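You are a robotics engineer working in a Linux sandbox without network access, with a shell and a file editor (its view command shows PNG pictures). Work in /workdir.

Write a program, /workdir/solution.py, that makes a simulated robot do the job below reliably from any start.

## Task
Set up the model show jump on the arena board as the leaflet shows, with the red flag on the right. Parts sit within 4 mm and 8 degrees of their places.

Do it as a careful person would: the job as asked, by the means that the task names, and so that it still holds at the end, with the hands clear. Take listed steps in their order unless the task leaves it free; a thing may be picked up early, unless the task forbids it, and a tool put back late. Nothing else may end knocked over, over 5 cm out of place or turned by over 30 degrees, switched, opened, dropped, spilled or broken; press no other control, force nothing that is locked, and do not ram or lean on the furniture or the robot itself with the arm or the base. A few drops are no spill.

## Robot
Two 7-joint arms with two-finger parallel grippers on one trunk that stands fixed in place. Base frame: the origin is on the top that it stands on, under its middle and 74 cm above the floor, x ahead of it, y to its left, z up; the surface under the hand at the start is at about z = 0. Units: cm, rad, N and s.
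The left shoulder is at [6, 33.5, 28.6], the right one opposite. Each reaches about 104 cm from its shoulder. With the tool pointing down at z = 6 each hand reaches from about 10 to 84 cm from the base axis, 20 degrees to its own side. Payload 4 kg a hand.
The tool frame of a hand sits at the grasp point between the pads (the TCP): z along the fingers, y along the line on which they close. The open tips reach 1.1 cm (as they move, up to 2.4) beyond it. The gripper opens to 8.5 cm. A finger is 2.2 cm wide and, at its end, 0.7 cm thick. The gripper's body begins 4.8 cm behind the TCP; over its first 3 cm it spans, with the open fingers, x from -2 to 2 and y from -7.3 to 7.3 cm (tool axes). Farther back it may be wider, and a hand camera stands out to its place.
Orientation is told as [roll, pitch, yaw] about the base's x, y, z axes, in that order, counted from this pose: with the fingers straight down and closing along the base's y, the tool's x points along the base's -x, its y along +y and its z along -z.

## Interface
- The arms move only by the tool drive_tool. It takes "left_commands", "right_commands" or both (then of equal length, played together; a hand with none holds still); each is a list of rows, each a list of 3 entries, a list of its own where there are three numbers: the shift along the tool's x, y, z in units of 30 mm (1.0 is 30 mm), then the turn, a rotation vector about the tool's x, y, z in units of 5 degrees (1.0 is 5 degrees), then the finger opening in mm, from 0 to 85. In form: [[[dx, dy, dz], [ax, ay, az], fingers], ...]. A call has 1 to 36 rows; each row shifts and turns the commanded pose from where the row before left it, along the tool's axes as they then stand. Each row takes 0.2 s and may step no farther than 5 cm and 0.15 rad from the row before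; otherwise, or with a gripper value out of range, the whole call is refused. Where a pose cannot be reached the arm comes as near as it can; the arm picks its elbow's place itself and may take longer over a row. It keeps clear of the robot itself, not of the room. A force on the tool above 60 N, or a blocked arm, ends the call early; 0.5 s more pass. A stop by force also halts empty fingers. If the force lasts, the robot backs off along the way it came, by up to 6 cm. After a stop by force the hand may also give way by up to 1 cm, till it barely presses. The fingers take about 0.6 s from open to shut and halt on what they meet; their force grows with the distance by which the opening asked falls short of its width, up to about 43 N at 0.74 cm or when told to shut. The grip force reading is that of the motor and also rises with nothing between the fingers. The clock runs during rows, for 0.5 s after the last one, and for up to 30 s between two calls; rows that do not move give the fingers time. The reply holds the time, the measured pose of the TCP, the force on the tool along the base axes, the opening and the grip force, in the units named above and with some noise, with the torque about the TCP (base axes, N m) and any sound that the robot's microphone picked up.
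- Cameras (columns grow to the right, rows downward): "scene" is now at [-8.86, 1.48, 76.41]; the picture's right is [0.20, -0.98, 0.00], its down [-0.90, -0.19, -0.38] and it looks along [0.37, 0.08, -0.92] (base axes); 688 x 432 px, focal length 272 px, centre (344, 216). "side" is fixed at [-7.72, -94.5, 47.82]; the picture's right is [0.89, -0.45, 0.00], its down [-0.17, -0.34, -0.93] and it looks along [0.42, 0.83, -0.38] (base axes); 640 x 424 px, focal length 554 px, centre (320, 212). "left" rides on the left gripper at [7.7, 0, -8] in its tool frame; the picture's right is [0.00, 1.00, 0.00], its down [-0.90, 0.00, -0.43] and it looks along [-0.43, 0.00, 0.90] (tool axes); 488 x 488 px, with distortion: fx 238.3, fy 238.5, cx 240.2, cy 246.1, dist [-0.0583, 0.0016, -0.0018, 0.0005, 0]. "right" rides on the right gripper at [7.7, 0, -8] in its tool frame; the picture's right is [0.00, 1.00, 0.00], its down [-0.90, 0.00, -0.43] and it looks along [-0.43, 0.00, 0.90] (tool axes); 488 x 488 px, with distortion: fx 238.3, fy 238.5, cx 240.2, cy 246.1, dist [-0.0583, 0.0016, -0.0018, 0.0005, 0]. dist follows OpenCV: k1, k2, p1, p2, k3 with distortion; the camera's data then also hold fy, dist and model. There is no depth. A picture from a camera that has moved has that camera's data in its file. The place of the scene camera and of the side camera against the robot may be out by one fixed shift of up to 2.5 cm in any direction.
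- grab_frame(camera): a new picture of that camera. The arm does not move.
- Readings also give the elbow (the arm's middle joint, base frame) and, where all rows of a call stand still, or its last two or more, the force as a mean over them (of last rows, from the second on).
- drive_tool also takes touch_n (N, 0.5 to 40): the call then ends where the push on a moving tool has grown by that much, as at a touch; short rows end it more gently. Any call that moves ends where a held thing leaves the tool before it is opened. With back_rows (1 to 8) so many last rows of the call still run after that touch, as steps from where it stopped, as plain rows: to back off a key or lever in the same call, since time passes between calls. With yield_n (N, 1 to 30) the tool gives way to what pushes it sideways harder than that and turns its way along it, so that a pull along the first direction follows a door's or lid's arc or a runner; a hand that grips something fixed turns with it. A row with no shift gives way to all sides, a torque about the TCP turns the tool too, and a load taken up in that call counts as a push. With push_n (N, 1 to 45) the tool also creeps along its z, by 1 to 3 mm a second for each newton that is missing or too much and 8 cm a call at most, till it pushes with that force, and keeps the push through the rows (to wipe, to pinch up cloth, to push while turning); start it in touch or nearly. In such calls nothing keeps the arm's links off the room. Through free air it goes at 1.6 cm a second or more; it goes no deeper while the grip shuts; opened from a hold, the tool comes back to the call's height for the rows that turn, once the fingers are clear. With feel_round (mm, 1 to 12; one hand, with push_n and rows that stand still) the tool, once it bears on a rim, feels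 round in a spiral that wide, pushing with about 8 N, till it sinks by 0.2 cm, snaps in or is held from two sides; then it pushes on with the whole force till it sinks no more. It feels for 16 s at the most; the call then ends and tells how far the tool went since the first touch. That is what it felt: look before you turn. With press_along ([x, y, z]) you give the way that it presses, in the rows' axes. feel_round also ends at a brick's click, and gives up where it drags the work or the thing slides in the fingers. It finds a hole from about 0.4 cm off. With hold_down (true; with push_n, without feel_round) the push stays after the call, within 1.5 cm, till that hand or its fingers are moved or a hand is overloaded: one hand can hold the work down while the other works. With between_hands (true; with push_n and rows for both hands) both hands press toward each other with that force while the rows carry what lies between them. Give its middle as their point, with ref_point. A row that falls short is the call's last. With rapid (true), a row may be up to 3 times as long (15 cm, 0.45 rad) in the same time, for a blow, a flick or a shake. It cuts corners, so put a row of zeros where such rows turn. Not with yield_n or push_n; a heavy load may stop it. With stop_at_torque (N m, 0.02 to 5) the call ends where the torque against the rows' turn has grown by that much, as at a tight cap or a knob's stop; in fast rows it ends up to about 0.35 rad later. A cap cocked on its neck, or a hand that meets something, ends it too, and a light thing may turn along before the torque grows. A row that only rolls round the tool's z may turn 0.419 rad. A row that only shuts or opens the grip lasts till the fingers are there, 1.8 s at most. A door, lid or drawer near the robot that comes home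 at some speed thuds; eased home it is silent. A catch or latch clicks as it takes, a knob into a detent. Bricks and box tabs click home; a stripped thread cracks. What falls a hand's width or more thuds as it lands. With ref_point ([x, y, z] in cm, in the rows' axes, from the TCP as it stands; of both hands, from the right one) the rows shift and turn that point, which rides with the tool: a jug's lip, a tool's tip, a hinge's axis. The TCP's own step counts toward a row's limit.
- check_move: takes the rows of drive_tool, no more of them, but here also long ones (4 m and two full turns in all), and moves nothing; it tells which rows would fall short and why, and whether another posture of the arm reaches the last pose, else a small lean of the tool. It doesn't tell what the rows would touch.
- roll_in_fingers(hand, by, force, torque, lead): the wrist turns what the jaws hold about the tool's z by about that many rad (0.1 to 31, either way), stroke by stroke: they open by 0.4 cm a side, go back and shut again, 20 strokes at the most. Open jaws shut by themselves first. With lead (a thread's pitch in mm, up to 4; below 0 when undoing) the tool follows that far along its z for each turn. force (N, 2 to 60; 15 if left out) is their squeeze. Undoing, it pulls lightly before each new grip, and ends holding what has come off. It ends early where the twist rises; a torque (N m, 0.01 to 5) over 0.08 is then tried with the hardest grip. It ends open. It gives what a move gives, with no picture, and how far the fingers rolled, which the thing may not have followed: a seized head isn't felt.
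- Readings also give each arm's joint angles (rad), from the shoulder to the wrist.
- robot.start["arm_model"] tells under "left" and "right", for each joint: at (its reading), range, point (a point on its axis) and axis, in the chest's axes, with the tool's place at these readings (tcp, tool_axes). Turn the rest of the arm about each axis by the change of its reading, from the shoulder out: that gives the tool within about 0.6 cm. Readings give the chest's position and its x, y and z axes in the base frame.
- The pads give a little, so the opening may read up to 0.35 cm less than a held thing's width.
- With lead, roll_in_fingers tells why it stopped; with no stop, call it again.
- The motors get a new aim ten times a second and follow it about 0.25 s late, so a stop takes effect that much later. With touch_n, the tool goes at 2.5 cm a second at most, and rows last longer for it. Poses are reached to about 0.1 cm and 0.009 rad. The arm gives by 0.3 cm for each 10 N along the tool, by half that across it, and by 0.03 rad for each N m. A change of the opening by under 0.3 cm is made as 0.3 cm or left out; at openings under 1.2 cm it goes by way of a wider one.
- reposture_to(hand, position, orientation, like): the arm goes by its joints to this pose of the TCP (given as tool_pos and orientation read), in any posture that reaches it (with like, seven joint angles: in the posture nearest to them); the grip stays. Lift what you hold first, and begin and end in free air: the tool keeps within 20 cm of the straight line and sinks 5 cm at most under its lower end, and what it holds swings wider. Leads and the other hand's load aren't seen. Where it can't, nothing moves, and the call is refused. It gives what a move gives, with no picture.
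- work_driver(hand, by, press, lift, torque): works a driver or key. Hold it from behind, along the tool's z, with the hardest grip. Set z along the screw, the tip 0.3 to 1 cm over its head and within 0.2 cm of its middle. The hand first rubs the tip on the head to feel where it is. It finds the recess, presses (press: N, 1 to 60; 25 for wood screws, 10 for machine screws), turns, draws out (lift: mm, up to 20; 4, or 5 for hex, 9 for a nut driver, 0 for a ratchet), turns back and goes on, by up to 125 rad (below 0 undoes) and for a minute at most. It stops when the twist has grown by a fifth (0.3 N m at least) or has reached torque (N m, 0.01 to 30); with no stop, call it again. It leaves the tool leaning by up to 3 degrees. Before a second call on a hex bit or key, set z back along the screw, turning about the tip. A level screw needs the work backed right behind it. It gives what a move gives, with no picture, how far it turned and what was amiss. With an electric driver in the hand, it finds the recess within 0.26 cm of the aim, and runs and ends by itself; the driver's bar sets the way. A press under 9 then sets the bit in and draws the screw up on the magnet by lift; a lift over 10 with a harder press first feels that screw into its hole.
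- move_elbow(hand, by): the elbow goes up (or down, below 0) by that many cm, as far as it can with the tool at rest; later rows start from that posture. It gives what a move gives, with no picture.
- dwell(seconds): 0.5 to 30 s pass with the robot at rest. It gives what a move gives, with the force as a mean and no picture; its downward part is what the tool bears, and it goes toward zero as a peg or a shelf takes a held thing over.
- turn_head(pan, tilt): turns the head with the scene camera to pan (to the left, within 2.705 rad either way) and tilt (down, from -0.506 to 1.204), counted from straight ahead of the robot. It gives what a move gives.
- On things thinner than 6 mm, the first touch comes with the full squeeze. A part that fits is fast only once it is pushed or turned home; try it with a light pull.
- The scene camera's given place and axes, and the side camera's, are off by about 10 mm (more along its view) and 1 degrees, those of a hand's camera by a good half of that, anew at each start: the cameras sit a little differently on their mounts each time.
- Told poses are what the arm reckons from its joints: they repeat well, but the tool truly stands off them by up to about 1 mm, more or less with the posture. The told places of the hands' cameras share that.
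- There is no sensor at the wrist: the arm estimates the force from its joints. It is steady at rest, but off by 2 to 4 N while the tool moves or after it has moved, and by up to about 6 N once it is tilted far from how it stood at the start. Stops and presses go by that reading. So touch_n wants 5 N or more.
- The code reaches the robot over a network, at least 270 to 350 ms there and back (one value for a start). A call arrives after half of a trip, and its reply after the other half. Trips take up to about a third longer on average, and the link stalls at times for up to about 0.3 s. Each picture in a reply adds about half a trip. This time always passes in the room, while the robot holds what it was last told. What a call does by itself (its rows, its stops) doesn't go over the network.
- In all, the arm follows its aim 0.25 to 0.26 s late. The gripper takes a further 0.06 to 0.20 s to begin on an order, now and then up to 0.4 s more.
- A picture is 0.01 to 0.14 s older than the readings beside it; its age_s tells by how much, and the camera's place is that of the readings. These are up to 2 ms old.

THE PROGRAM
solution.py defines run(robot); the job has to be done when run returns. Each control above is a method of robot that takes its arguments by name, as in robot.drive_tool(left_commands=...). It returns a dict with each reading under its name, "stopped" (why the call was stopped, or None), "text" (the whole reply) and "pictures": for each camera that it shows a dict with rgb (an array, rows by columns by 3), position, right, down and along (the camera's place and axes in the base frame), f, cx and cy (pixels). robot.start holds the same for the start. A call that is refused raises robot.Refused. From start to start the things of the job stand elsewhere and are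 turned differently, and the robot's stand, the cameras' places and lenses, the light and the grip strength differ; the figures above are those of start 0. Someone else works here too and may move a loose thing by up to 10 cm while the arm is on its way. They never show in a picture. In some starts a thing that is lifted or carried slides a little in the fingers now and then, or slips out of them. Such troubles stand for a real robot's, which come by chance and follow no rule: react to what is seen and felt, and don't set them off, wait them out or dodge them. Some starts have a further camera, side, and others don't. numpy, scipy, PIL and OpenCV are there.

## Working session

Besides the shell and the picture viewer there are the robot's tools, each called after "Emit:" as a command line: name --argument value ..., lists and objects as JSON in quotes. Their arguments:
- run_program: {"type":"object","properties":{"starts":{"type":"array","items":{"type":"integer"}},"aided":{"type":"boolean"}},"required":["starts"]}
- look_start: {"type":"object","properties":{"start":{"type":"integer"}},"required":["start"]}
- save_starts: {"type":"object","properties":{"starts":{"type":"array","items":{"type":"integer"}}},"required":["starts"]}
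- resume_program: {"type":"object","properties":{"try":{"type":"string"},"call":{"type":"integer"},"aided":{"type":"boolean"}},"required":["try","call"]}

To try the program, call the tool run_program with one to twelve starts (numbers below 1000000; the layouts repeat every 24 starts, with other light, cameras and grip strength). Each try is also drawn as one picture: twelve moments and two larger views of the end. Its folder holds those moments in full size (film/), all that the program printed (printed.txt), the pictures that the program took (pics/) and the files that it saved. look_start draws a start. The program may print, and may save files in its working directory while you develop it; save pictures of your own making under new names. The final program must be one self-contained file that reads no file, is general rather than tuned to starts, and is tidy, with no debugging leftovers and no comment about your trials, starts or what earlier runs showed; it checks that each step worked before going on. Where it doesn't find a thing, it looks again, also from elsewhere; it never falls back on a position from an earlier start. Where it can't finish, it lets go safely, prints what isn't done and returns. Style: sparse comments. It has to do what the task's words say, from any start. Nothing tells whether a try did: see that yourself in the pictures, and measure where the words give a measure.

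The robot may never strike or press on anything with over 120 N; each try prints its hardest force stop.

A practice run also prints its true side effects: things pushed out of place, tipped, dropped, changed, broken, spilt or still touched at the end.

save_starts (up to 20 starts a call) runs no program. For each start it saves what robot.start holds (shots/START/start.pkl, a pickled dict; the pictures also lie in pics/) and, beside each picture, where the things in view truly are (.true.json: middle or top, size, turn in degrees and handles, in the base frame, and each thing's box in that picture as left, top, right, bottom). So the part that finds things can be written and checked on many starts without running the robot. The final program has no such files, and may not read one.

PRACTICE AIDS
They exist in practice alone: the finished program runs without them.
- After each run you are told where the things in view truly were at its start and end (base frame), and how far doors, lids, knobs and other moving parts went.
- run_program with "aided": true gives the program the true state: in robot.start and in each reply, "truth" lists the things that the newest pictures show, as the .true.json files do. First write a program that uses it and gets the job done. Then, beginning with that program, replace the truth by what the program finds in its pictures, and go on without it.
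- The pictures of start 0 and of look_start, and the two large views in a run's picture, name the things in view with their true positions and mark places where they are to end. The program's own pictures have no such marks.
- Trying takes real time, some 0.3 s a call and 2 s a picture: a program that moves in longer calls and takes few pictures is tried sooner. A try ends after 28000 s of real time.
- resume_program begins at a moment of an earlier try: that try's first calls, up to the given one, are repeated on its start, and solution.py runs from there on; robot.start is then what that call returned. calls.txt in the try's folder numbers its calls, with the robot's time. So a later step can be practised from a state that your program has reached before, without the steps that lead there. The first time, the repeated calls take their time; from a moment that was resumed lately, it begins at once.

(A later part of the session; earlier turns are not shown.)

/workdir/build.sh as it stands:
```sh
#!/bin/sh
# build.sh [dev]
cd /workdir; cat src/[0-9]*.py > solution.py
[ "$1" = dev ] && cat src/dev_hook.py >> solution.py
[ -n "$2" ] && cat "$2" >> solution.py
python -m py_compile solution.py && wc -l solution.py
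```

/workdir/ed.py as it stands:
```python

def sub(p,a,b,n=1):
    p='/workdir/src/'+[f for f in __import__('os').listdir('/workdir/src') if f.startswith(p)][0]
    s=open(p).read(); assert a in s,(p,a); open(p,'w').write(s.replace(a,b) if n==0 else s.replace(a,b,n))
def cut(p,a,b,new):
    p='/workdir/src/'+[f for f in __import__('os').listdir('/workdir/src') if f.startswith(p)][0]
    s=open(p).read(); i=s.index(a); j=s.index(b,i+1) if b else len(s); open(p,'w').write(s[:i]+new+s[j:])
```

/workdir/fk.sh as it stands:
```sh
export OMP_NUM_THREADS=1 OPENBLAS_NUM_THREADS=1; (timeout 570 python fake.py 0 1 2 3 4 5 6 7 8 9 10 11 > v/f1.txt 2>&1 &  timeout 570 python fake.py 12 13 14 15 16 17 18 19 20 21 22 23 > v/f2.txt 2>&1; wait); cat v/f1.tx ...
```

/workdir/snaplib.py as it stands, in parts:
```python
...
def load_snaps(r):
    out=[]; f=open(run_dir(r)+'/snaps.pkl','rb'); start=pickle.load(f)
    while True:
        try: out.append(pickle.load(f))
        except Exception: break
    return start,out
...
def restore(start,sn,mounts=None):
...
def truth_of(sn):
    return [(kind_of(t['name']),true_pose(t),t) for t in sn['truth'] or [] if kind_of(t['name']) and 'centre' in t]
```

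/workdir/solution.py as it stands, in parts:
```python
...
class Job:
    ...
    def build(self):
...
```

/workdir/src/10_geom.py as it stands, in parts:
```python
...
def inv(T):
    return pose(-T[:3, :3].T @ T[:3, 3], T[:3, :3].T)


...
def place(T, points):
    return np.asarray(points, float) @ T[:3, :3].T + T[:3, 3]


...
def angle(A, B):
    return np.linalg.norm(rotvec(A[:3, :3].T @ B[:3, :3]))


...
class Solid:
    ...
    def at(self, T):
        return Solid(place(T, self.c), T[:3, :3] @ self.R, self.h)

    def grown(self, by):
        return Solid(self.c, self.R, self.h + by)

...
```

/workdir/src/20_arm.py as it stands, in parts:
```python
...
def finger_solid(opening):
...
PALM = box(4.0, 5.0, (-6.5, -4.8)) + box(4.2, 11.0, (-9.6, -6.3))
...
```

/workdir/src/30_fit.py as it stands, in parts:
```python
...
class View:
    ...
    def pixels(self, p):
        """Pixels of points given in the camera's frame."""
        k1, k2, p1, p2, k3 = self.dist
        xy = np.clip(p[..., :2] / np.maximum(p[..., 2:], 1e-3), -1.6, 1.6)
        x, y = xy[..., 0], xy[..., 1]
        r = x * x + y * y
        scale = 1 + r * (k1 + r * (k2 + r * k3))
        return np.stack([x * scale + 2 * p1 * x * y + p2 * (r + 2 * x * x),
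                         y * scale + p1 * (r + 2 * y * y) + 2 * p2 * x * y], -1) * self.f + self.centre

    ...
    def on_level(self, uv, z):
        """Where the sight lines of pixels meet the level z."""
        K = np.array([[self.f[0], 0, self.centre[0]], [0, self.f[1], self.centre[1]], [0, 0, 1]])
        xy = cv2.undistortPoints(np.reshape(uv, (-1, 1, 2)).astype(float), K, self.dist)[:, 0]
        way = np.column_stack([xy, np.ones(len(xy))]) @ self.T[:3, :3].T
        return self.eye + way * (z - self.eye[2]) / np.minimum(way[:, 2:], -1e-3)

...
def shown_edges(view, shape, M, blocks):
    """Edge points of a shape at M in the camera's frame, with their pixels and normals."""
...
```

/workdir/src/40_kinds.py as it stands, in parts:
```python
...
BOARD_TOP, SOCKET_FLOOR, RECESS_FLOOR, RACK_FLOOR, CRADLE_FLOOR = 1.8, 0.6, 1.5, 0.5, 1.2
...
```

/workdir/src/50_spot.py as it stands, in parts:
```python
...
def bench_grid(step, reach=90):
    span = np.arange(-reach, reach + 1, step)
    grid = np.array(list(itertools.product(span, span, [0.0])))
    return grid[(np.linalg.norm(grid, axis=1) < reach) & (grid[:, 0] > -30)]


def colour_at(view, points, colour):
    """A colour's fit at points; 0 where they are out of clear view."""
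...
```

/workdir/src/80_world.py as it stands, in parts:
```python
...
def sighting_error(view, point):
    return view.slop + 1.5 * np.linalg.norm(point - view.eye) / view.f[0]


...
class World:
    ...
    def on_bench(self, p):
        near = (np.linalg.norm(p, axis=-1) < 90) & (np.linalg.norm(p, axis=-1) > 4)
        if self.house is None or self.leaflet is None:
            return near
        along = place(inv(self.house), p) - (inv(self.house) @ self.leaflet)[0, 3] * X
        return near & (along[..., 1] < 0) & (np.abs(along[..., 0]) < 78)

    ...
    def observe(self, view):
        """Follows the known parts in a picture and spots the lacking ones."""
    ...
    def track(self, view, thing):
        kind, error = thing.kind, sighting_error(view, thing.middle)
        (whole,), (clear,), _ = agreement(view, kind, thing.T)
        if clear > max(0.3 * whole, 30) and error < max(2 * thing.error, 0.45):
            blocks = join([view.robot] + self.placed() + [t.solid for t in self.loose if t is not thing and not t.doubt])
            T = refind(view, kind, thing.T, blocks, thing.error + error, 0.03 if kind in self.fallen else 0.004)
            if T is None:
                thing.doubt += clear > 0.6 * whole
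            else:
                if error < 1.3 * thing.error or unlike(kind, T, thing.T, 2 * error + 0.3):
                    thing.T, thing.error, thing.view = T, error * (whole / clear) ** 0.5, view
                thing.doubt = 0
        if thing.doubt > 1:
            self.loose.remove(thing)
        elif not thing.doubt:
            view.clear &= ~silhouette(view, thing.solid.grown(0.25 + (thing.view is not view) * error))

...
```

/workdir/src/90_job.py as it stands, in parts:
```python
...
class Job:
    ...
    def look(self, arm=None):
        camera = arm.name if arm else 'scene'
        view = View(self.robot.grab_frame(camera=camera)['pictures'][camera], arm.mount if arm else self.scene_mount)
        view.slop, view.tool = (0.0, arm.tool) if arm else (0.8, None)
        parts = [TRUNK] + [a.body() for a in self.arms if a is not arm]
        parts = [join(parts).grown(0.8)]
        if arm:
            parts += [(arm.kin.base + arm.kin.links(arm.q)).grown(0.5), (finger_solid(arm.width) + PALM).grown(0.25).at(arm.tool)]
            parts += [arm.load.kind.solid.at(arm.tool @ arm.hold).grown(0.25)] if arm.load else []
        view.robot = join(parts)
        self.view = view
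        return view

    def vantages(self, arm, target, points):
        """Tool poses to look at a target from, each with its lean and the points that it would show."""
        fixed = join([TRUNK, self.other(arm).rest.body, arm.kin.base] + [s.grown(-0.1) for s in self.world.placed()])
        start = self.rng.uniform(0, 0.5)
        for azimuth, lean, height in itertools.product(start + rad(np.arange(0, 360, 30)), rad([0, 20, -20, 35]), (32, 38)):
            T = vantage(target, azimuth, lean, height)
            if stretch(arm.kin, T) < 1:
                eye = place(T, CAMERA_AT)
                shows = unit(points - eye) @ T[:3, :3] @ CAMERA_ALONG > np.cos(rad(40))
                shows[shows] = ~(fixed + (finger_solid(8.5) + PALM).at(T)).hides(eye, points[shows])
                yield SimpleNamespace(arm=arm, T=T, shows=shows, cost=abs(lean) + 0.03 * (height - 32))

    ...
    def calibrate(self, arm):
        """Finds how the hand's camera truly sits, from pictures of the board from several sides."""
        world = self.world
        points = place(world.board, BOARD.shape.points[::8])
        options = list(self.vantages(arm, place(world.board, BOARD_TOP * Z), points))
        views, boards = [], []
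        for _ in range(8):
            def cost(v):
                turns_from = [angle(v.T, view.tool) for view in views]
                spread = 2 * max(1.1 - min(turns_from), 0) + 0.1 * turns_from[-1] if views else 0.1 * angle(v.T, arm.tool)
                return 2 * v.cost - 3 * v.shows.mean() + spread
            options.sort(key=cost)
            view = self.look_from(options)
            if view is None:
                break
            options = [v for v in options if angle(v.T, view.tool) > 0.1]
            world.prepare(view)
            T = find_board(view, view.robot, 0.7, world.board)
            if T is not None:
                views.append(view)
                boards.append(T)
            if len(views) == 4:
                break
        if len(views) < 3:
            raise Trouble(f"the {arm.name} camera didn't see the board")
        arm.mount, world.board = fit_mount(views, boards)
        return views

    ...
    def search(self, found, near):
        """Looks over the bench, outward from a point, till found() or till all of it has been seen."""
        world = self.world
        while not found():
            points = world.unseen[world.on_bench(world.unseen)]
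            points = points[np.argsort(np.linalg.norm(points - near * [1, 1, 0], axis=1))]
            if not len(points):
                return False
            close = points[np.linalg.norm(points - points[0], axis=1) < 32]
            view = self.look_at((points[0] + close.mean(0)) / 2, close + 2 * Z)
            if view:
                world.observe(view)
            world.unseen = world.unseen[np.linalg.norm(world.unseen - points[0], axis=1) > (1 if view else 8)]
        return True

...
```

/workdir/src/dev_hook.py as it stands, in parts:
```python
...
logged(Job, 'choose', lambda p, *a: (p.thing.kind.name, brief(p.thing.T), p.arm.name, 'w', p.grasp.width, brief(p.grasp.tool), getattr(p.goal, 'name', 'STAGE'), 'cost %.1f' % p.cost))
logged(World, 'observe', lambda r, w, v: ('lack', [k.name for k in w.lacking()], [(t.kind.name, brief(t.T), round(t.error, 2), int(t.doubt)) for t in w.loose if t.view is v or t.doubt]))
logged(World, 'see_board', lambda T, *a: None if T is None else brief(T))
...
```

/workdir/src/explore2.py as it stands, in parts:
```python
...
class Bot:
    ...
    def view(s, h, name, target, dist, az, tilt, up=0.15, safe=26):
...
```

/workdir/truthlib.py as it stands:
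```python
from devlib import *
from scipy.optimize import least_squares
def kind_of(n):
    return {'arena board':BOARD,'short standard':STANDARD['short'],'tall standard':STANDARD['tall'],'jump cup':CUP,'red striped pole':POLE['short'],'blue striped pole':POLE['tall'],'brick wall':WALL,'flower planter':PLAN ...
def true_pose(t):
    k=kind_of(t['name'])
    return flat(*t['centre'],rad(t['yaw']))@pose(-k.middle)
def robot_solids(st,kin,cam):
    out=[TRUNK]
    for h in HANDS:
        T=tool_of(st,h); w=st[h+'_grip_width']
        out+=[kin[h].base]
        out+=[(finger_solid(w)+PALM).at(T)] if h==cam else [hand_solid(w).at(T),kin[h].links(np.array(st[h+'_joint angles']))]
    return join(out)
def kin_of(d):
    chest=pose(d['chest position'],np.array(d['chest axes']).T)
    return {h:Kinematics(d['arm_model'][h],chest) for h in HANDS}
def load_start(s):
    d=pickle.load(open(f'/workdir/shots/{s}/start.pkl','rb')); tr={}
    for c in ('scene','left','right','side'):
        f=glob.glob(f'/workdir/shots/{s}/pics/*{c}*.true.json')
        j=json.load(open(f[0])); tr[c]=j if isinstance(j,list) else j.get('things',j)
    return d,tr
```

```bash
cd /workdir
cut -c1-900 runs/009_start16/log.txt
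```

```text
1/0s PIC 0 scene _run_code><module>>survey
1/0s find_board [33.79  2.3   1.67] y-90.8 t0.9 (0.7s)
2/10s     drive r park>travel 36 [  6.4  -61.48  47.65] y-73.1 t3.7 err [-0.05 -0.06 -0.07] 0.28 w 8.53 F [0.8, -0.5, 0.1] q [-1.4 -0.   0.1  1.3  0.1  1.9  0.2]  
3/12s     drive r park>travel 4 [  1.45 -58.67  49.99] y-100.1 t0.2 err [-0.03 -0.07 -0.01] 0.24 w 8.53 F [2.2, -0.4, 0.3] q [-1.6 -0.1  0.1  1.3  0.   1.9 -0. ]  
4/20s     drive l look_from>travel 36 [33.3   8.74 25.08] y72.9 t0.3 err [-0.02 -0.03  0.02] 0.22 w 8.53 F [0.9, -0.4, 2.4] q [ 0.7  0.2 -0.1  1.8  0.   1.1 -2. ]  
5/22s     drive l look_from>travel 5 [31.92  7.93 24.04] y108.4 t0.1 err [ 0.04 -0.07  0.04] 0.18 w 8.53 F [2.1, 0.7, 1.3] q [ 0.8  0.2  0.   1.9 -0.   1.1 -2.7]  
6/22s PIC 1 left survey>calibrate>look_from
6/22s find_board [30.22  2.18 -0.36] y-90.5 t0.5 (0.6s)
7/26s     drive l look_from>travel 13 [39.5   4.15 24.05] y18.1 t0.1 err [ 0.02 -0.03  0.05] 0.20 w 8.53 F [0.5, -0.3, 0.3] q [ 0.5  0.4 -0.2  1.6  0.1  1.2 -1.1]  
8/26s PIC 2 left survey>calibrate>look_from
8/26s find_board [31.15  2.79 -0.36] y-90.3 t0.4 (0.7s)
9/32s     drive l look_from>travel 17 [32.58 -3.58 24.04] y-101.9 t0.2 err [0.04 0.01 0.04] 0.22 w 8.53 F [1.4, 0.4, 0.2] q [ 0.5  0.5 -0.8  1.6  0.4  1.2  0.5]  
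10/32s PIC 3 left survey>calibrate>look_from
10/32s find_board [31.55  1.44 -0.4 ] y-90.5 t0.3 (0.7s)
11/36s     drive l look_from>travel 9 [38.25 -1.74 24.05] y-41.5 t0.2 err [-0.   -0.03  0.05] 0.33 w 8.53 F [-0.2, -0.8, 0.0] q [ 0.5  0.5 -0.5  1.5  0.2  1.2 -0.3]  
12/36s PIC 4 left survey>calibrate>look_from
12/36s find_board [31.72  2.22 -0.39] y-90.4 t0.6 (0.6s)
12/36s fit_mount (array([ 0.293,  0.465, -0.159]), array([-0.108,  0.602,  0.357]), '[30.98  2.    0.  ] y-90.5 t0.0') (0.3s)
13/44s     drive l park>travel 29 [ 1.55 58.63 49.92] y100.0 t0.3 err [ 0.06  0.02 -0.08] 0.31 w 8.53 F [1.1, -0.4, 0.0] q [-1.  -0.1  0.6  1.3  0.1  1.9 -0.1]  
14/48s     repos r travel>reposture 0 [ 21.81 -59.61  43.06] y-101.7 t2.5 err [ 0.03 -0.   -0.03] 0.26 w 8.53 F [0.1, -1.3, -0.1] q [-1.   0.   0.1  1.5 -0.   1.7 -0.7]  
15/51s     repos r travel>reposture 0 [ 38.3  -44.05  35.91] y-104.3 t3.8 err [-0.02  0.05 -0.04] 0.32 w 8.53 F [0.2, -0.2, 1.9] q [ 0.   0.1  0.5  1.6 -0.1  1.5 -1.4]  
16/54s     repos r travel>reposture 0 [ 39.64 -20.43  29.06] y-108.4 t2.4 err [-0.02  0.06 -0.03] 0.28 w 8.53 F [1.0, -0.3, 0.2] q [ 0.8  0.2  0.6  1.8 -0.1  1.3 -2.1]  
17/57s     repos r travel>reposture 0 [28.43 -4.27 23.99] y-112.1 t0.1 err [ 0.04  0.04 -0.01] 0.21 w 8.53 F [1.6, -2.2, -1.4] q [ 1.5  0.2  0.8  1.9 -0.2  1.1 -2.6]  
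18/57s PIC 5 right survey>calibrate>look_from
18/57s find_board [30.36  1.67  0.53] y-90.1 t0.4 (0.7s)
19/62s     drive r look_from>travel 13 [37.28 -0.55 23.98] y-22.2 t0.3 err [-0.    0.04 -0.02] 0.29 w 8.53 F [0.8, -0.5, 1.0] q [ 1.1  0.4  0.4  1.6 -0.2  1.2 -1. ]  
20/62s PIC 6 right survey>calibrate>look_from
20/62s find_board [31.04  1.37  0.56] y-90.1 t0.2 (0.7s)
21/67s     drive r look_from>travel 17 [30.09  8.77 23.95] y97.7 t0.2 err [ 0.03  0.02 -0.05] 0.17 w 8.53 F [1.3, -1.1, 0.2] q [ 1.   0.5 -0.1  1.5  0.   1.2  0.6]  
22/67s PIC 7 right survey>calibrate>look_from
22/67s find_board [31.23  2.27  0.51] y-90.2 t0.2 (0.7s)
23/71s     drive r look_from>travel 9 [24.66  4.55 24.04] y158.0 t0.2 err [-0.01 -0.03  0.04] 0.35 w 8.53 F [0.6, -1.2, 0.2] q [ 0.9  0.3 -0.3  1.7  0.1  1.1  1.5]  
24/71s PIC 8 right survey>calibrate>look_from
24/71s find_board [30.71  2.38  0.53] y-90.1 t0.4 (0.7s)
24/71s fit_mount (array([-0.465, -0.094,  0.639]), array([-0.3  ,  0.099,  0.08 ]), '[30.87  1.86  0.  ] y-90.2 t0.0') (0.3s)
25/80s     drive r park>travel 36 [  3.36 -59.56  49.38] y-93.1 t0.3 err [-0.01 -0.01 -0.02] 0.16 w 8.53 F [0.4, -0.4, -0.1] q [-0.5 -0.2  0.9  1.4  0.2  1.9 -0.2]  
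26/82s     drive r park>travel 1 [  1.47 -58.61  49.95] y-100.1 t0.2 err [-0.01 -0.01 -0.05] 0.21 w 8.53 F [2.0, -1.1, -0.4] q [-0.6 -0.2  0.9  1.3  0.2  1.9 -0.2]  
27/82s PIC 9 scene _run_code><module>>survey
27/82s find_board [33.78  2.3   1.68] y-90.8 t1.0 (0.9s)
27/82s fit_mount (array([0.411, 1.752, 0.079]), array([-1.058,  0.002, -0.655]), '[30.87  1.86  0.  ] y-90.2 t0.0') (0.1s)
27/82s observe ('lack', ['wall', 'planter', 'short standard', 'tall standard', 'cup', 'red pole', 'blue pole', 'red flag'], [('short standard', '[47.15 23.91  0.53] y1.4 t0.1', np.float64(0.23), 0), ('planter', '[ 48.25 -19.24   0.01] y-99.0 t0.0', np.float64(0.32), 0), ('white flag', '[ 42.91 -11.32  -0.  ] y-82.3 t0.0', np.float64(0.27), 0), ('cup', '[43.99 -5.13 -0.02] y-55.4 t0.0', np.float64(0.26), 0)]) (1.3s)
27/82s observe ('lack', ['wall', 'short standard', 'tall standard', 'cup', 'red pole', 'blue pole', 'red flag'], [('short standard', '[47.09 23.96  0.47] y2.4 t0.1', np.float64(0.2), 0), ('planter', '[ 48.18 -19.19   0.02] y-100.0 t0.0', np.float64(0.25), 0), ('white flag', '[ 42.9  -11.25  -0.01] y-79.8 t0.0', np.float64(0.22), 0), ('cup', '[43.96 -5.09 -0.02] y-55.9 t0.0', np.float64(0.21), 0), ('cup', '[ 31.11 -32.68   0.03] y-87.2 t0.0', np.float64(0.33), 0), ('planter', '[ 16.57 -12.95  -0.  ] y-160.3 t0.0', np.float64(0.3), 0)]) (1.1s)
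27/82s observe ('lack', ['wall', 'short standard', 'tall standard', 'cup', 'red pole', 'blue pole', 'red flag'], [('planter', '[ 48.24 -19.14   0.02] y-99.7 t0.0', np.float64(0.23), 0), ('white flag', '[ 42.93 -11.24  -0.02] y-81.8 t0.0', np.float64(0.2), 0), ('cup', '[43.99 -5.09 -0.03] y-56.1 t0.0', np.float64(0.22), 0), ('planter', '[ 16.7  -12.88   0.04] y-160.6 t0.0', np.float64(0.21), 0), ('cup', '[ 19.38 -18.79  -0.04] y-61.6 t0.0', np.float64(0.22), 0)]) (0.7s)
27/82s observe ('lack', ['wall', 'short standard', 'tall standard', 'cup', 'red pole', 'blue pole', 'red flag'], [('short standard', '[47.1  24.04  0.45] y3.4 t0.2', np.float64(0.25), 0), ('planter', '[ 48.16 -19.12   0.03] y-99.7 t0.0', np.float64(0.25), 0), ('white flag', '[ 42.87 -11.21  -0.02] y-82.9 t0.0', np.float64(0.19), 0), ('cup', '[43.95 -5.08 -0.02] y-55.8 t0.0', np.float64(0.2), 0), ('cup', '[ 31.09 -32.65   0.01] y-87.2 t0.0', np.float64(0.32), 0), ('planter', '[ 16.65 -12.89   0.03] y-160.6 t0.0', np.float64(0.26), 0), ('cup', '[ 19.3  -18.83  -0.05] y-61.6 t0.0', np.float64(0.26), 0)]) (0.7s)
27/82s observe ('lack', ['wall', 'short standard', 'tall standard', 'cup', 'red flag'], [('short standard', '[46.99 24.04  0.45] y1.8 t0.2', np.float64(0.37), 0), ('planter', '[ 48.23 -19.14   0.05] y-99.4 t0.0', np.float64(0.24), 0), ('white flag', '[ 42.92 -11.26  -0.02] y-81.1 t0.0', np.float64(0.21), 0), ('cup', '[43.9  -5.15 -0.03] y-55.7 t0.0', np.float64(0.23), 0), ('planter', '[ 16.71 -13.1    0.11] y-160.2 t0.0', np.float64(0.2), 0), ('cup', '[ 19.39 -19.01  -0.04] y-60.6 t0.0', np.float64(0.2), 0), ('red pole', '[24.64 38.94  1.78] y-91.1 t0.0', np.float64(0.37), 0), ('blue pole', '[29.67 38.82  1.77] y-91.1 t0.0', np.float64(0.37), 0)]) (1.6s)
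27/82s observe ('lack', ['wall', 'short standard', 'tall standard', 'cup', 'red flag'], [('short standard', '[46.85 23.98  0.41] y3.2 t0.2', np.float64(0.33), 0), ('planter', '[ 48.19 -19.12   0.13] y-99.4 t0.0', np.float64(0.21), 0), ('white flag', '[ 42.86 -11.27  -0.04] y-81.5 t0.0', np.float64(0.19), 0), ('cup', '[43.91 -5.11 -0.02] y-57.3 t0.0', np.float64(0.19), 0), ('blue pole', '[29.68 38.83  1.73] y-91.2 t0.0', np.float64(0.34), 0)]) (0.5s)
27/82s observe ('lack', ['wall', 'short standard', 'tall standard', 'cup', 'red flag'], [('short standard', '[46.97 23.93  0.42] y2.0 t0.1', np.float64(0.25), 0), ('cup', '[ 31.18 -32.9    0.03] y-87.8 t0.0', np.float64(0.37), 0)]) (0.7s)
27/82s observe ('lack', ['wall', 'short standard', 'tall standard', 'cup', 'red flag'], [('short standard', '[47.03 23.99  0.45] y1.5 t0.1', np.float64(0.27), 0), ('cup', '[ 31.23 -32.85   0.03] y-86.5 t0.0', np.float64(0.33), 0), ('planter', '[ 16.75 -13.11   0.12] y-160.0 t0.0', np.float64(0.23), 0), ('cup', '[ 19.44 -19.06  -0.04] y-60.8 t0.0', np.float64(0.26), 0)]) (0.6s)
27/82s observe ('lack', ['wall'], [('tall standard', '[46.38 40.75  0.51] y2.2 t0.0', np.float64(1.3), 0), ('tall standard', '[46.69 29.51  0.49] y5.8 t0.0', np.float64(1.28), 0), ('short standard', '[46.66 35.29  0.51] y10.2 t0.0', np.float64(1.29), 0), ('red flag', '[ 57.25 -30.74  -0.01] y42.6 t0.0', np.float64(1.32), 0), ('cup', '[ 41.31 -38.27   0.  ] y101.7 t0.0', np.float64(1.28), 0)]) (1.9s)
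28/100s     drive r look_from>travel 26 [55.77 -6.96 24.1 ] y-119.6 t0.0 err [ 0.03 -0.15  0.1 ] 0.08 w 8.53 F [-1.0, -0.4, -0.1] q [ 0.6  0.7  0.2  1.2 -0.1  1.4 -2.5]  
29/100s PIC 10 right search>look_at>look_from
29/100s observe ('lack', ['wall'], [('planter', '[ 48.14 -19.05   0.13] y-99.5 t0.0', np.float64(0.19), 0), ('white flag', '[ 42.84 -11.18  -0.05] y-79.0 t0.0', np.float64(0.19), 0), ('cup', '[43.81 -5.06 -0.01] y-55.2 t0.0', np.float64(0.21), 0), ('blue pole', '[29.44 39.21  1.79] y-90.9 t0.1', np.float64(0.52), 0), ('red flag', '[ 57.26 -30.56  -0.02] y44.9 t0.0', np.float64(0.34), 0)]) (0.2s)
30/104s     drive r look_from>travel 5 [62.6  -4.58 24.06] y-93.3 t0.2 err [0.04 0.   0.06] 0.20 w 8.53 F [-0.6, -1.2, -0.1] q [ 0.5  0.9  0.1  0.7 -0.1  1.5 -2.1]  
31/104s PIC 11 right search>look_at>look_from
31/104s observe ('lack', ['wall'], [('planter', '[ 48.1  -19.04   0.18] y-99.7 t0.0', np.float64(0.21), 0), ('white flag', '[ 42.62 -11.17  -0.06] y-83.3 t0.0', np.float64(0.22), 0), ('cup', '[43.73 -5.05 -0.01] y-55.1 t0.0', np.float64(0.23), 0)]) (0.6s)
32/107s     drive r look_from>travel 6 [57.66  2.86 24.06] y-135.5 t0.2 err [-0.03 -0.01  0.06] 0.24 w 8.53 F [0.2, -1.5, 0.1] q [ 0.7  0.8  0.3  0.8 -0.2  1.5 -2.9]  
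33/107s PIC 12 right search>look_at>look_from
33/107s observe ('lack', ['wall'], [('short standard', '[46.78 24.13  0.46] y0.5 t0.1', np.float64(0.23), 0), ('cup', '[43.78 -5.07 -0.04] y-55.4 t0.0', np.float64(0.2), 0)]) (0.6s)
34/116s     drive r look_from>travel 36 [54.49  2.39 29.41] y116.0 t0.2 err [-0.04 -0.02  0.05] 0.05 w 8.53 F [0.0, -0.7, -0.6] q [ 0.4  0.8 -0.6  0.8  0.4  1.6  1.2]  
35/118s     drive r look_from>travel 4 [54.23  2.33 29.99] y143.9 t0.2 err [ 0.03  0.01 -0.01] 0.23 w 8.53 F [0.7, 0.8, 0.4] q [ 0.4  0.8 -0.7  0.8  0.5  1.7  1.7]  
36/118s PIC 13 right search>look_at>look_from
36/118s observe ('lack', ['wall'], [('short standard', '[46.9  24.03  0.45] y0.2 t0.1', np.float64(0.27), 0), ('planter', '[ 48.11 -19.03   0.18] y-99.5 t0.1', np.float64(0.28), 0), ('white flag', '[ 42.79 -11.27  -0.06] y-83.6 t0.0', np.float64(0.25), 0), ('cup', '[43.8  -5.09 -0.06] y-54.0 t0.0', np.float64(0.24), 0), ('cup', '[ 41.2  -38.4    0.01] y101.4 t0.0', np.float64(0.36), 0)]) (0.2s)
37/127s     drive r look_from>travel 36 [ -9.94 -53.42  28.68] y-90.3 t18.4 err [0.07 0.03 0.04] 0.32 w 8.53 F [-0.6, 0.3, 1.6] q [-1.6  0.1  0.6  1.9  0.1  1.5  0.6]  
38/129s     drive r look_from>travel 7 [-11.12 -38.91  27.19] y-139.9 t20.2 err [0.1  0.03 0.07] 0.41 w 8.53 F [0.2, -1.3, 2.4] q [-1.8 -0.   0.8  2.1  0.1  1.4  0.2]  
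39/129s PIC 14 right search>look_at>look_from
39/129s observe ('lack', [], [('cup', '[ 31.43 -32.53   0.07] y-85.2 t0.0', np.float64(0.58), 0), ('red pole', '[25.49 40.64  1.8 ] y-85.7 t0.0', np.float64(1.0), 0), ('blue pole', '[30.98 40.59  1.82] y-91.8 t0.0', np.float64(0.76), 0), ('tall standard', '[46.3  40.68  0.48] y2.7 t0.0', np.float64(0.71), 0), ('tall standard', '[46.57 29.3   0.42] y5.2 t0.0', np.float64(0.67), 0), ('short standard', '[46.65 35.21  0.49] y10.1 t0.0', np.float64(0.67), 0), ('cup', '[ 41.51 -38.15   0.06] y103.2 t0.0', np.float64(0.54), 0), ('wall', '[ 24.54 -47.43  -0.11] y-63.1 t0.1', np.float64(0.33), 0)]) (1.1s)
40/134s     drive r park>travel 9 [  1.55 -58.64  50.05] y-100.0 t0.5 err [ 0.07 -0.04  0.05] 0.53 w 8.53 F [0.3, 0.5, 1.0] q [-1.4 -0.1  0.3  1.3  0.   1.9 -0. ]  
40/134s Not done: the wall, the right planter, the left planter, the right short standard, the left short standard, the right tall standard, the left tall standard, the cup on the right short standard, the cup on the left short standard, the cup on the right tall standard, the cup on the left tall standard, the red pole, the blue pole, the red flag, the white flag.
40/134s sim 134 s, real 96 s, 15 pictures
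```

```bash
cd /workdir; cat >> snaplib.py <<'E'
def maps_im(v):
    pal=np.array([(0,0,255),(0,200,0),(255,0,0),(255,255,255),(0,0,0),(90,160,190),(60,120,170)],float)
    c=v.colours[...,:7]; im=(c@pal)/np.maximum(c.sum(2,keepdims=True),1)
    im[~v.clear]=im[~v.clear]*0.5+np.array([100,0,100])*0.5
    return im.astype(np.uint8)
def rgb_im(v): return v.rgb[...,::-1].astype(np.uint8).copy()
def fitsize(im,w,h):
    k=min(w/im.shape[1],h/im.shape[0]); r=cv2.resize(im,None,fx=k,fy=k,interpolation=cv2.INTER_AREA if k<1 else cv2.INTER_CUBIC)[:h,:w]
    o=np.zeros((h,w,3),np.uint8); o[:r.shape[0],:r.shape[1]]=r; return o
def draw(im,v,items,col=(255,255,0)):
    for k,T in items:
        for u in shown_edges(v,k.shape,inv(v.T)@T,None)[1]: im[int(round(u[1])),int(round(u[0]))]=col
    return im
E
cat > t5.py <<'E'
from snaplib import *
st,S=load_snaps(9); a=[];b=[]
for i in (9,1,5,7):
    job,arm,v=restore(st,S[i],S[-1]); job.world.board=S[-1]['board']; job.world.observe(v)
    a.append(fitsize(draw(rgb_im(v),v,[(t.kind,t.T) for t in job.world.loose]),688 if i==9 else 440,440)); b.append(fitsize(maps_im(v),688 if i==9 else 440,440))
cv2.imwrite('v/a.png',np.vstack([np.hstack(a),np.hstack(b)]))
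E
python t5.py
```

```text
(no output)
```

View /workdir/v/a.png

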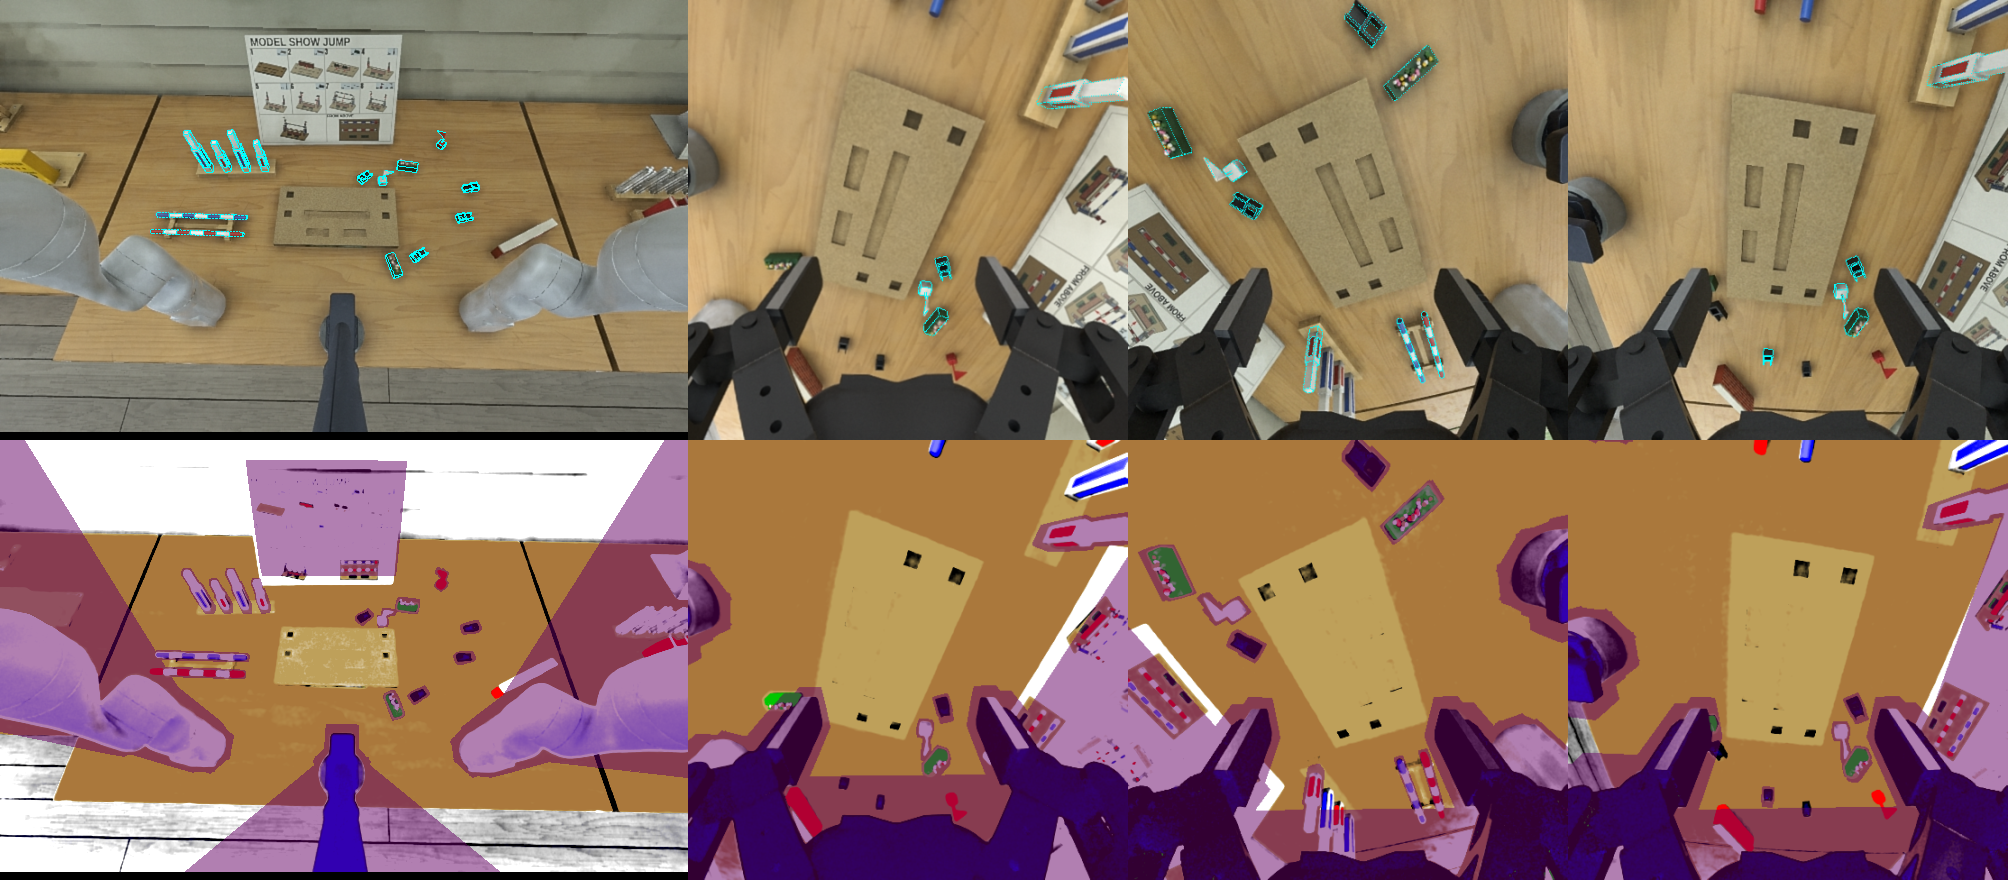

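```bash
cd /workdir; python - <<'E'
from ed import *
sub('30','''        xy = np.clip(p[..., :2] / np.maximum(p[..., 2:], 1e-3), -1.6, 1.6)
        x, y = xy[..., 0], xy[..., 1]
        r = x * x + y * y
''','''        depth = np.maximum(p[..., 2], 0.1 * np.hypot(p[..., 0], p[..., 1]) + 1e-3)
        x, y = p[..., 0] / depth, p[..., 1] / depth
        r = np.minimum(x * x + y * y, 3.0)
''')
sub('80','''    return view.slop + 1.5 * np.linalg.norm(point - view.eye) / view.f[0]''','''    sight = point - view.eye
    return view.slop + 1.2 * (sight @ sight) / max(-sight[2], 0.4 * np.linalg.norm(sight)) / view.f[0]''')
sub('80',"error < max(2 * thing.error, 0.45)","error < max(1.3 * thing.error, 0.35)")
sub('80','''        return near & (along[..., 1] < 0) & (np.abs(along[..., 0]) < 78)''','''        x, y, _ = np.moveaxis(place(inv(self.leaflet), p), -1, 0)
        return near & (along[..., 1] < -3) & (np.abs(along[..., 0]) < 78) & ((np.abs(x) > 21) | (y < 0))''')
sub('90','''            points = points[np.argsort(np.linalg.norm(points - near * [1, 1, 0], axis=1))]
            if not len(points):
                return False
''','''            if not len(points):
                return False
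            bare = colour_at(self.overview, points[:, None] + bench_grid(1, 3.6), 'wood').mean(1) > 0.97
            points = points[np.argsort(np.linalg.norm(points - near * [1, 1, 0], axis=1) + 50 * bare)]
''')
sub('90','''        options = list(self.vantages(arm, place(world.board, BOARD_TOP * Z), points))
''','''        options = [v for x in (-7, 7) for v in self.vantages(arm, place(world.board, (x, 0, BOARD_TOP)), points)]
''')
sub('90','''                spread = 2 * max(1.1 - min(turns_from), 0) + 0.1 * turns_from[-1] if views else 0.1 * angle(v.T, arm.tool)
                return 2 * v.cost - 3 * v.shows.mean() + spread
''','''                if not views:
                    return 2 * v.cost - 3 * v.shows.mean() + 0.1 * angle(v.T, arm.tool)
                same_end = np.linalg.norm(v.target - views[-1].on_level(views[-1].centre, BOARD_TOP)) < 7
                return 2 * v.cost - 3 * v.shows.mean() + 2 * max(1.1 - min(turns_from), 0) + 0.1 * turns_from[-1] + same_end
''')
sub('90',"SimpleNamespace(arm=arm, T=T, shows=shows,","SimpleNamespace(arm=arm, T=T, target=target, shows=shows,")
sub('90',"(finger_solid(arm.width) + PALM).grown(0.25).at(arm.tool)]","(finger_solid(arm.width).grown(0.2) + PALM).at(arm.tool)]")
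sub('dev_hook',"round(t.error, 2)","float(round(t.error, 2))")
E
./build.sh dev
```

```text
1885 solution.py
```

Emit:
run_program --starts '[16]' --aided true

```text
start 16: the program ran to its end; ended at 1004 s after 419 calls; force stops 0; side effects: none; picture: runs/010_start16/film.png
truly, at the start (base frame, cm): arena board middle [31.0, 2.0, 0.9], turned -90.0 degrees; short standard middle [46.5, 35.2, 6.6], turned -88.0 degrees; jump cup middle [20.1, -19.8, 0.8], turned -61.0 degrees; short standard middle [46.9, 24.0, 6.6], turned -88.0 degrees; jump cup middle [44.6, -5.9, 0.8], turned -56.0 degrees; red striped pole middle [24.7, 39.0, 1.8], turned -91.0 degrees; tall standard middle [46.2, 40.8, 8.6], turned -88.0 degrees; jump cup middle [41.3, -37.2, 0.8], turned 103.0 degrees; tall standard middle [46.7, 29.6, 8.6], turned -88.0 degrees; jump cup middle [31.5, -33.7, 0.8], turned -86.0 degrees; blue striped pole middle [29.7, 39.0, 1.8], turned -91.0 degrees; brick wall middle [24.5, -47.5, 2.5], turned 117.0 degrees; flower planter middle [16.9, -13.0, 1.6], turned -160.0 degrees; white flag middle [43.2, -12.1, 3.0], turned -80.0 degrees; flower planter middle [48.4, -18.9, 1.6], turned -99.0 degrees; red flag middle [58.2, -29.8, 3.0], turned 46.0 degrees
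truly, at the end (base frame, cm): arena board middle [31.0, 2.0, 0.9], turned -90.0 degrees; short standard middle [31.0, -11.5, 6.7], turned -90.0 degrees; jump cup middle [30.9, -10.5, 8.9], turned 90.0 degrees; short standard middle [31.0, 15.5, 6.7], turned 179.0 degrees; jump cup middle [46.1, -11.2, 0.8], turned 3.0 degrees; red striped pole middle [24.7, 39.0, 1.8], turned -91.0 degrees; tall standard middle [37.1, 15.5, 8.7], turned 0.0 degrees; jump cup middle [37.2, -10.5, 11.9], turned 90.0 degrees; tall standard middle [37.2, -11.5, 8.7], turned -90.0 degrees; jump cup middle [31.0, 14.4, 8.9], turned -91.0 degrees; blue striped pole middle [29.7, 39.0, 1.8], turned -91.0 degrees; brick wall middle [31.0, 1.9, 3.8], turned 90.0 degrees; flower planter middle [25.5, 7.0, 2.9], turned -90.0 degrees; white flag middle [42.3, -13.8, 3.0], turned -117.0 degrees; flower planter middle [25.5, -3.1, 2.9], turned 90.0 degrees; red flag middle [58.2, -29.8, 3.0], turned 46.0 degrees
Trying again: the fingers missed the planter.
Trying again: no way to take the cup.
Trying again: no way to take the cup.
Trying again: no way to take the cup.
Trying again: no way to take the cup.
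Trying again: no way to take the cup.
Trying again: no way to take the cup.
Trying again: no way to take the cup.
Trying again: no way to take the cup.
Trying again: no way to take the cup.
Trying again: no way to take the cup.
Trying again: no way to take the cup.
Trying again: no way to take the cup.
Trying again: no way to take the cup.
Trying again: no way to take the cup.
Trying again: no way to take the cup.
Trying again: no way to take the cup.
Trying again: no way to take the cup.
Trying again: no way to take the cup.
Trying again: no way to take the cup.
Trying again: no way to take the cup.
Trying again: no way to take the cup.
Trying again: no way to take the cup.
Trying again: no way to take the cup.
Trying again: no way to take the cup.
Trying again: no way to take the cup.
Trying again: no way to take the cup.
Trying again: no way to take the cup.
Trying again: no way to take the cup.
Trying again: no way to take the cup.
Trying again: no way to take the cup.
Trying again: no way to take the cup.
Trying again: no way to take the cup.
Trying again: no way to take the cup.
Trying again: no way to take the cup.
Trying again: no way to take the cup.
Trying again: no way to take the cup.
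Trying again: no way to take the cup.
Trying again: no way to take the cup.
Trying again: no way to take the cup.
Trying again: no way to take the cup.
Trying again: no way to take the cup.
Trying again: no way to take the cup.
Trying again: no way to take the cup.
Trying again: no way to take the cup.
Trying again: no way to take the cup.
Trying again: no way to take the cup.
Trying again: no way to take the cup.
Trying again: no way to take the cup.
Trying again: no way to take the cup.
Trying again: no way to take the cup.
Trying again: no way to take the cup.
Trying again: no way to take the cup.
Trying again: no way to take the cup.
Trying again: no way to take the cup.
Trying again: no way to take the cup.
Trying again: no way to take the cup.
Trying again: no way to take the cup.
Trying again: no way to take the cup.
Trying again: no way to take the cup.
Not done: the cup on the left tall standard, the red pole, the blue pole, the red flag, the white flag.
sim 1003 s, real 891 s, 86 pictures
```

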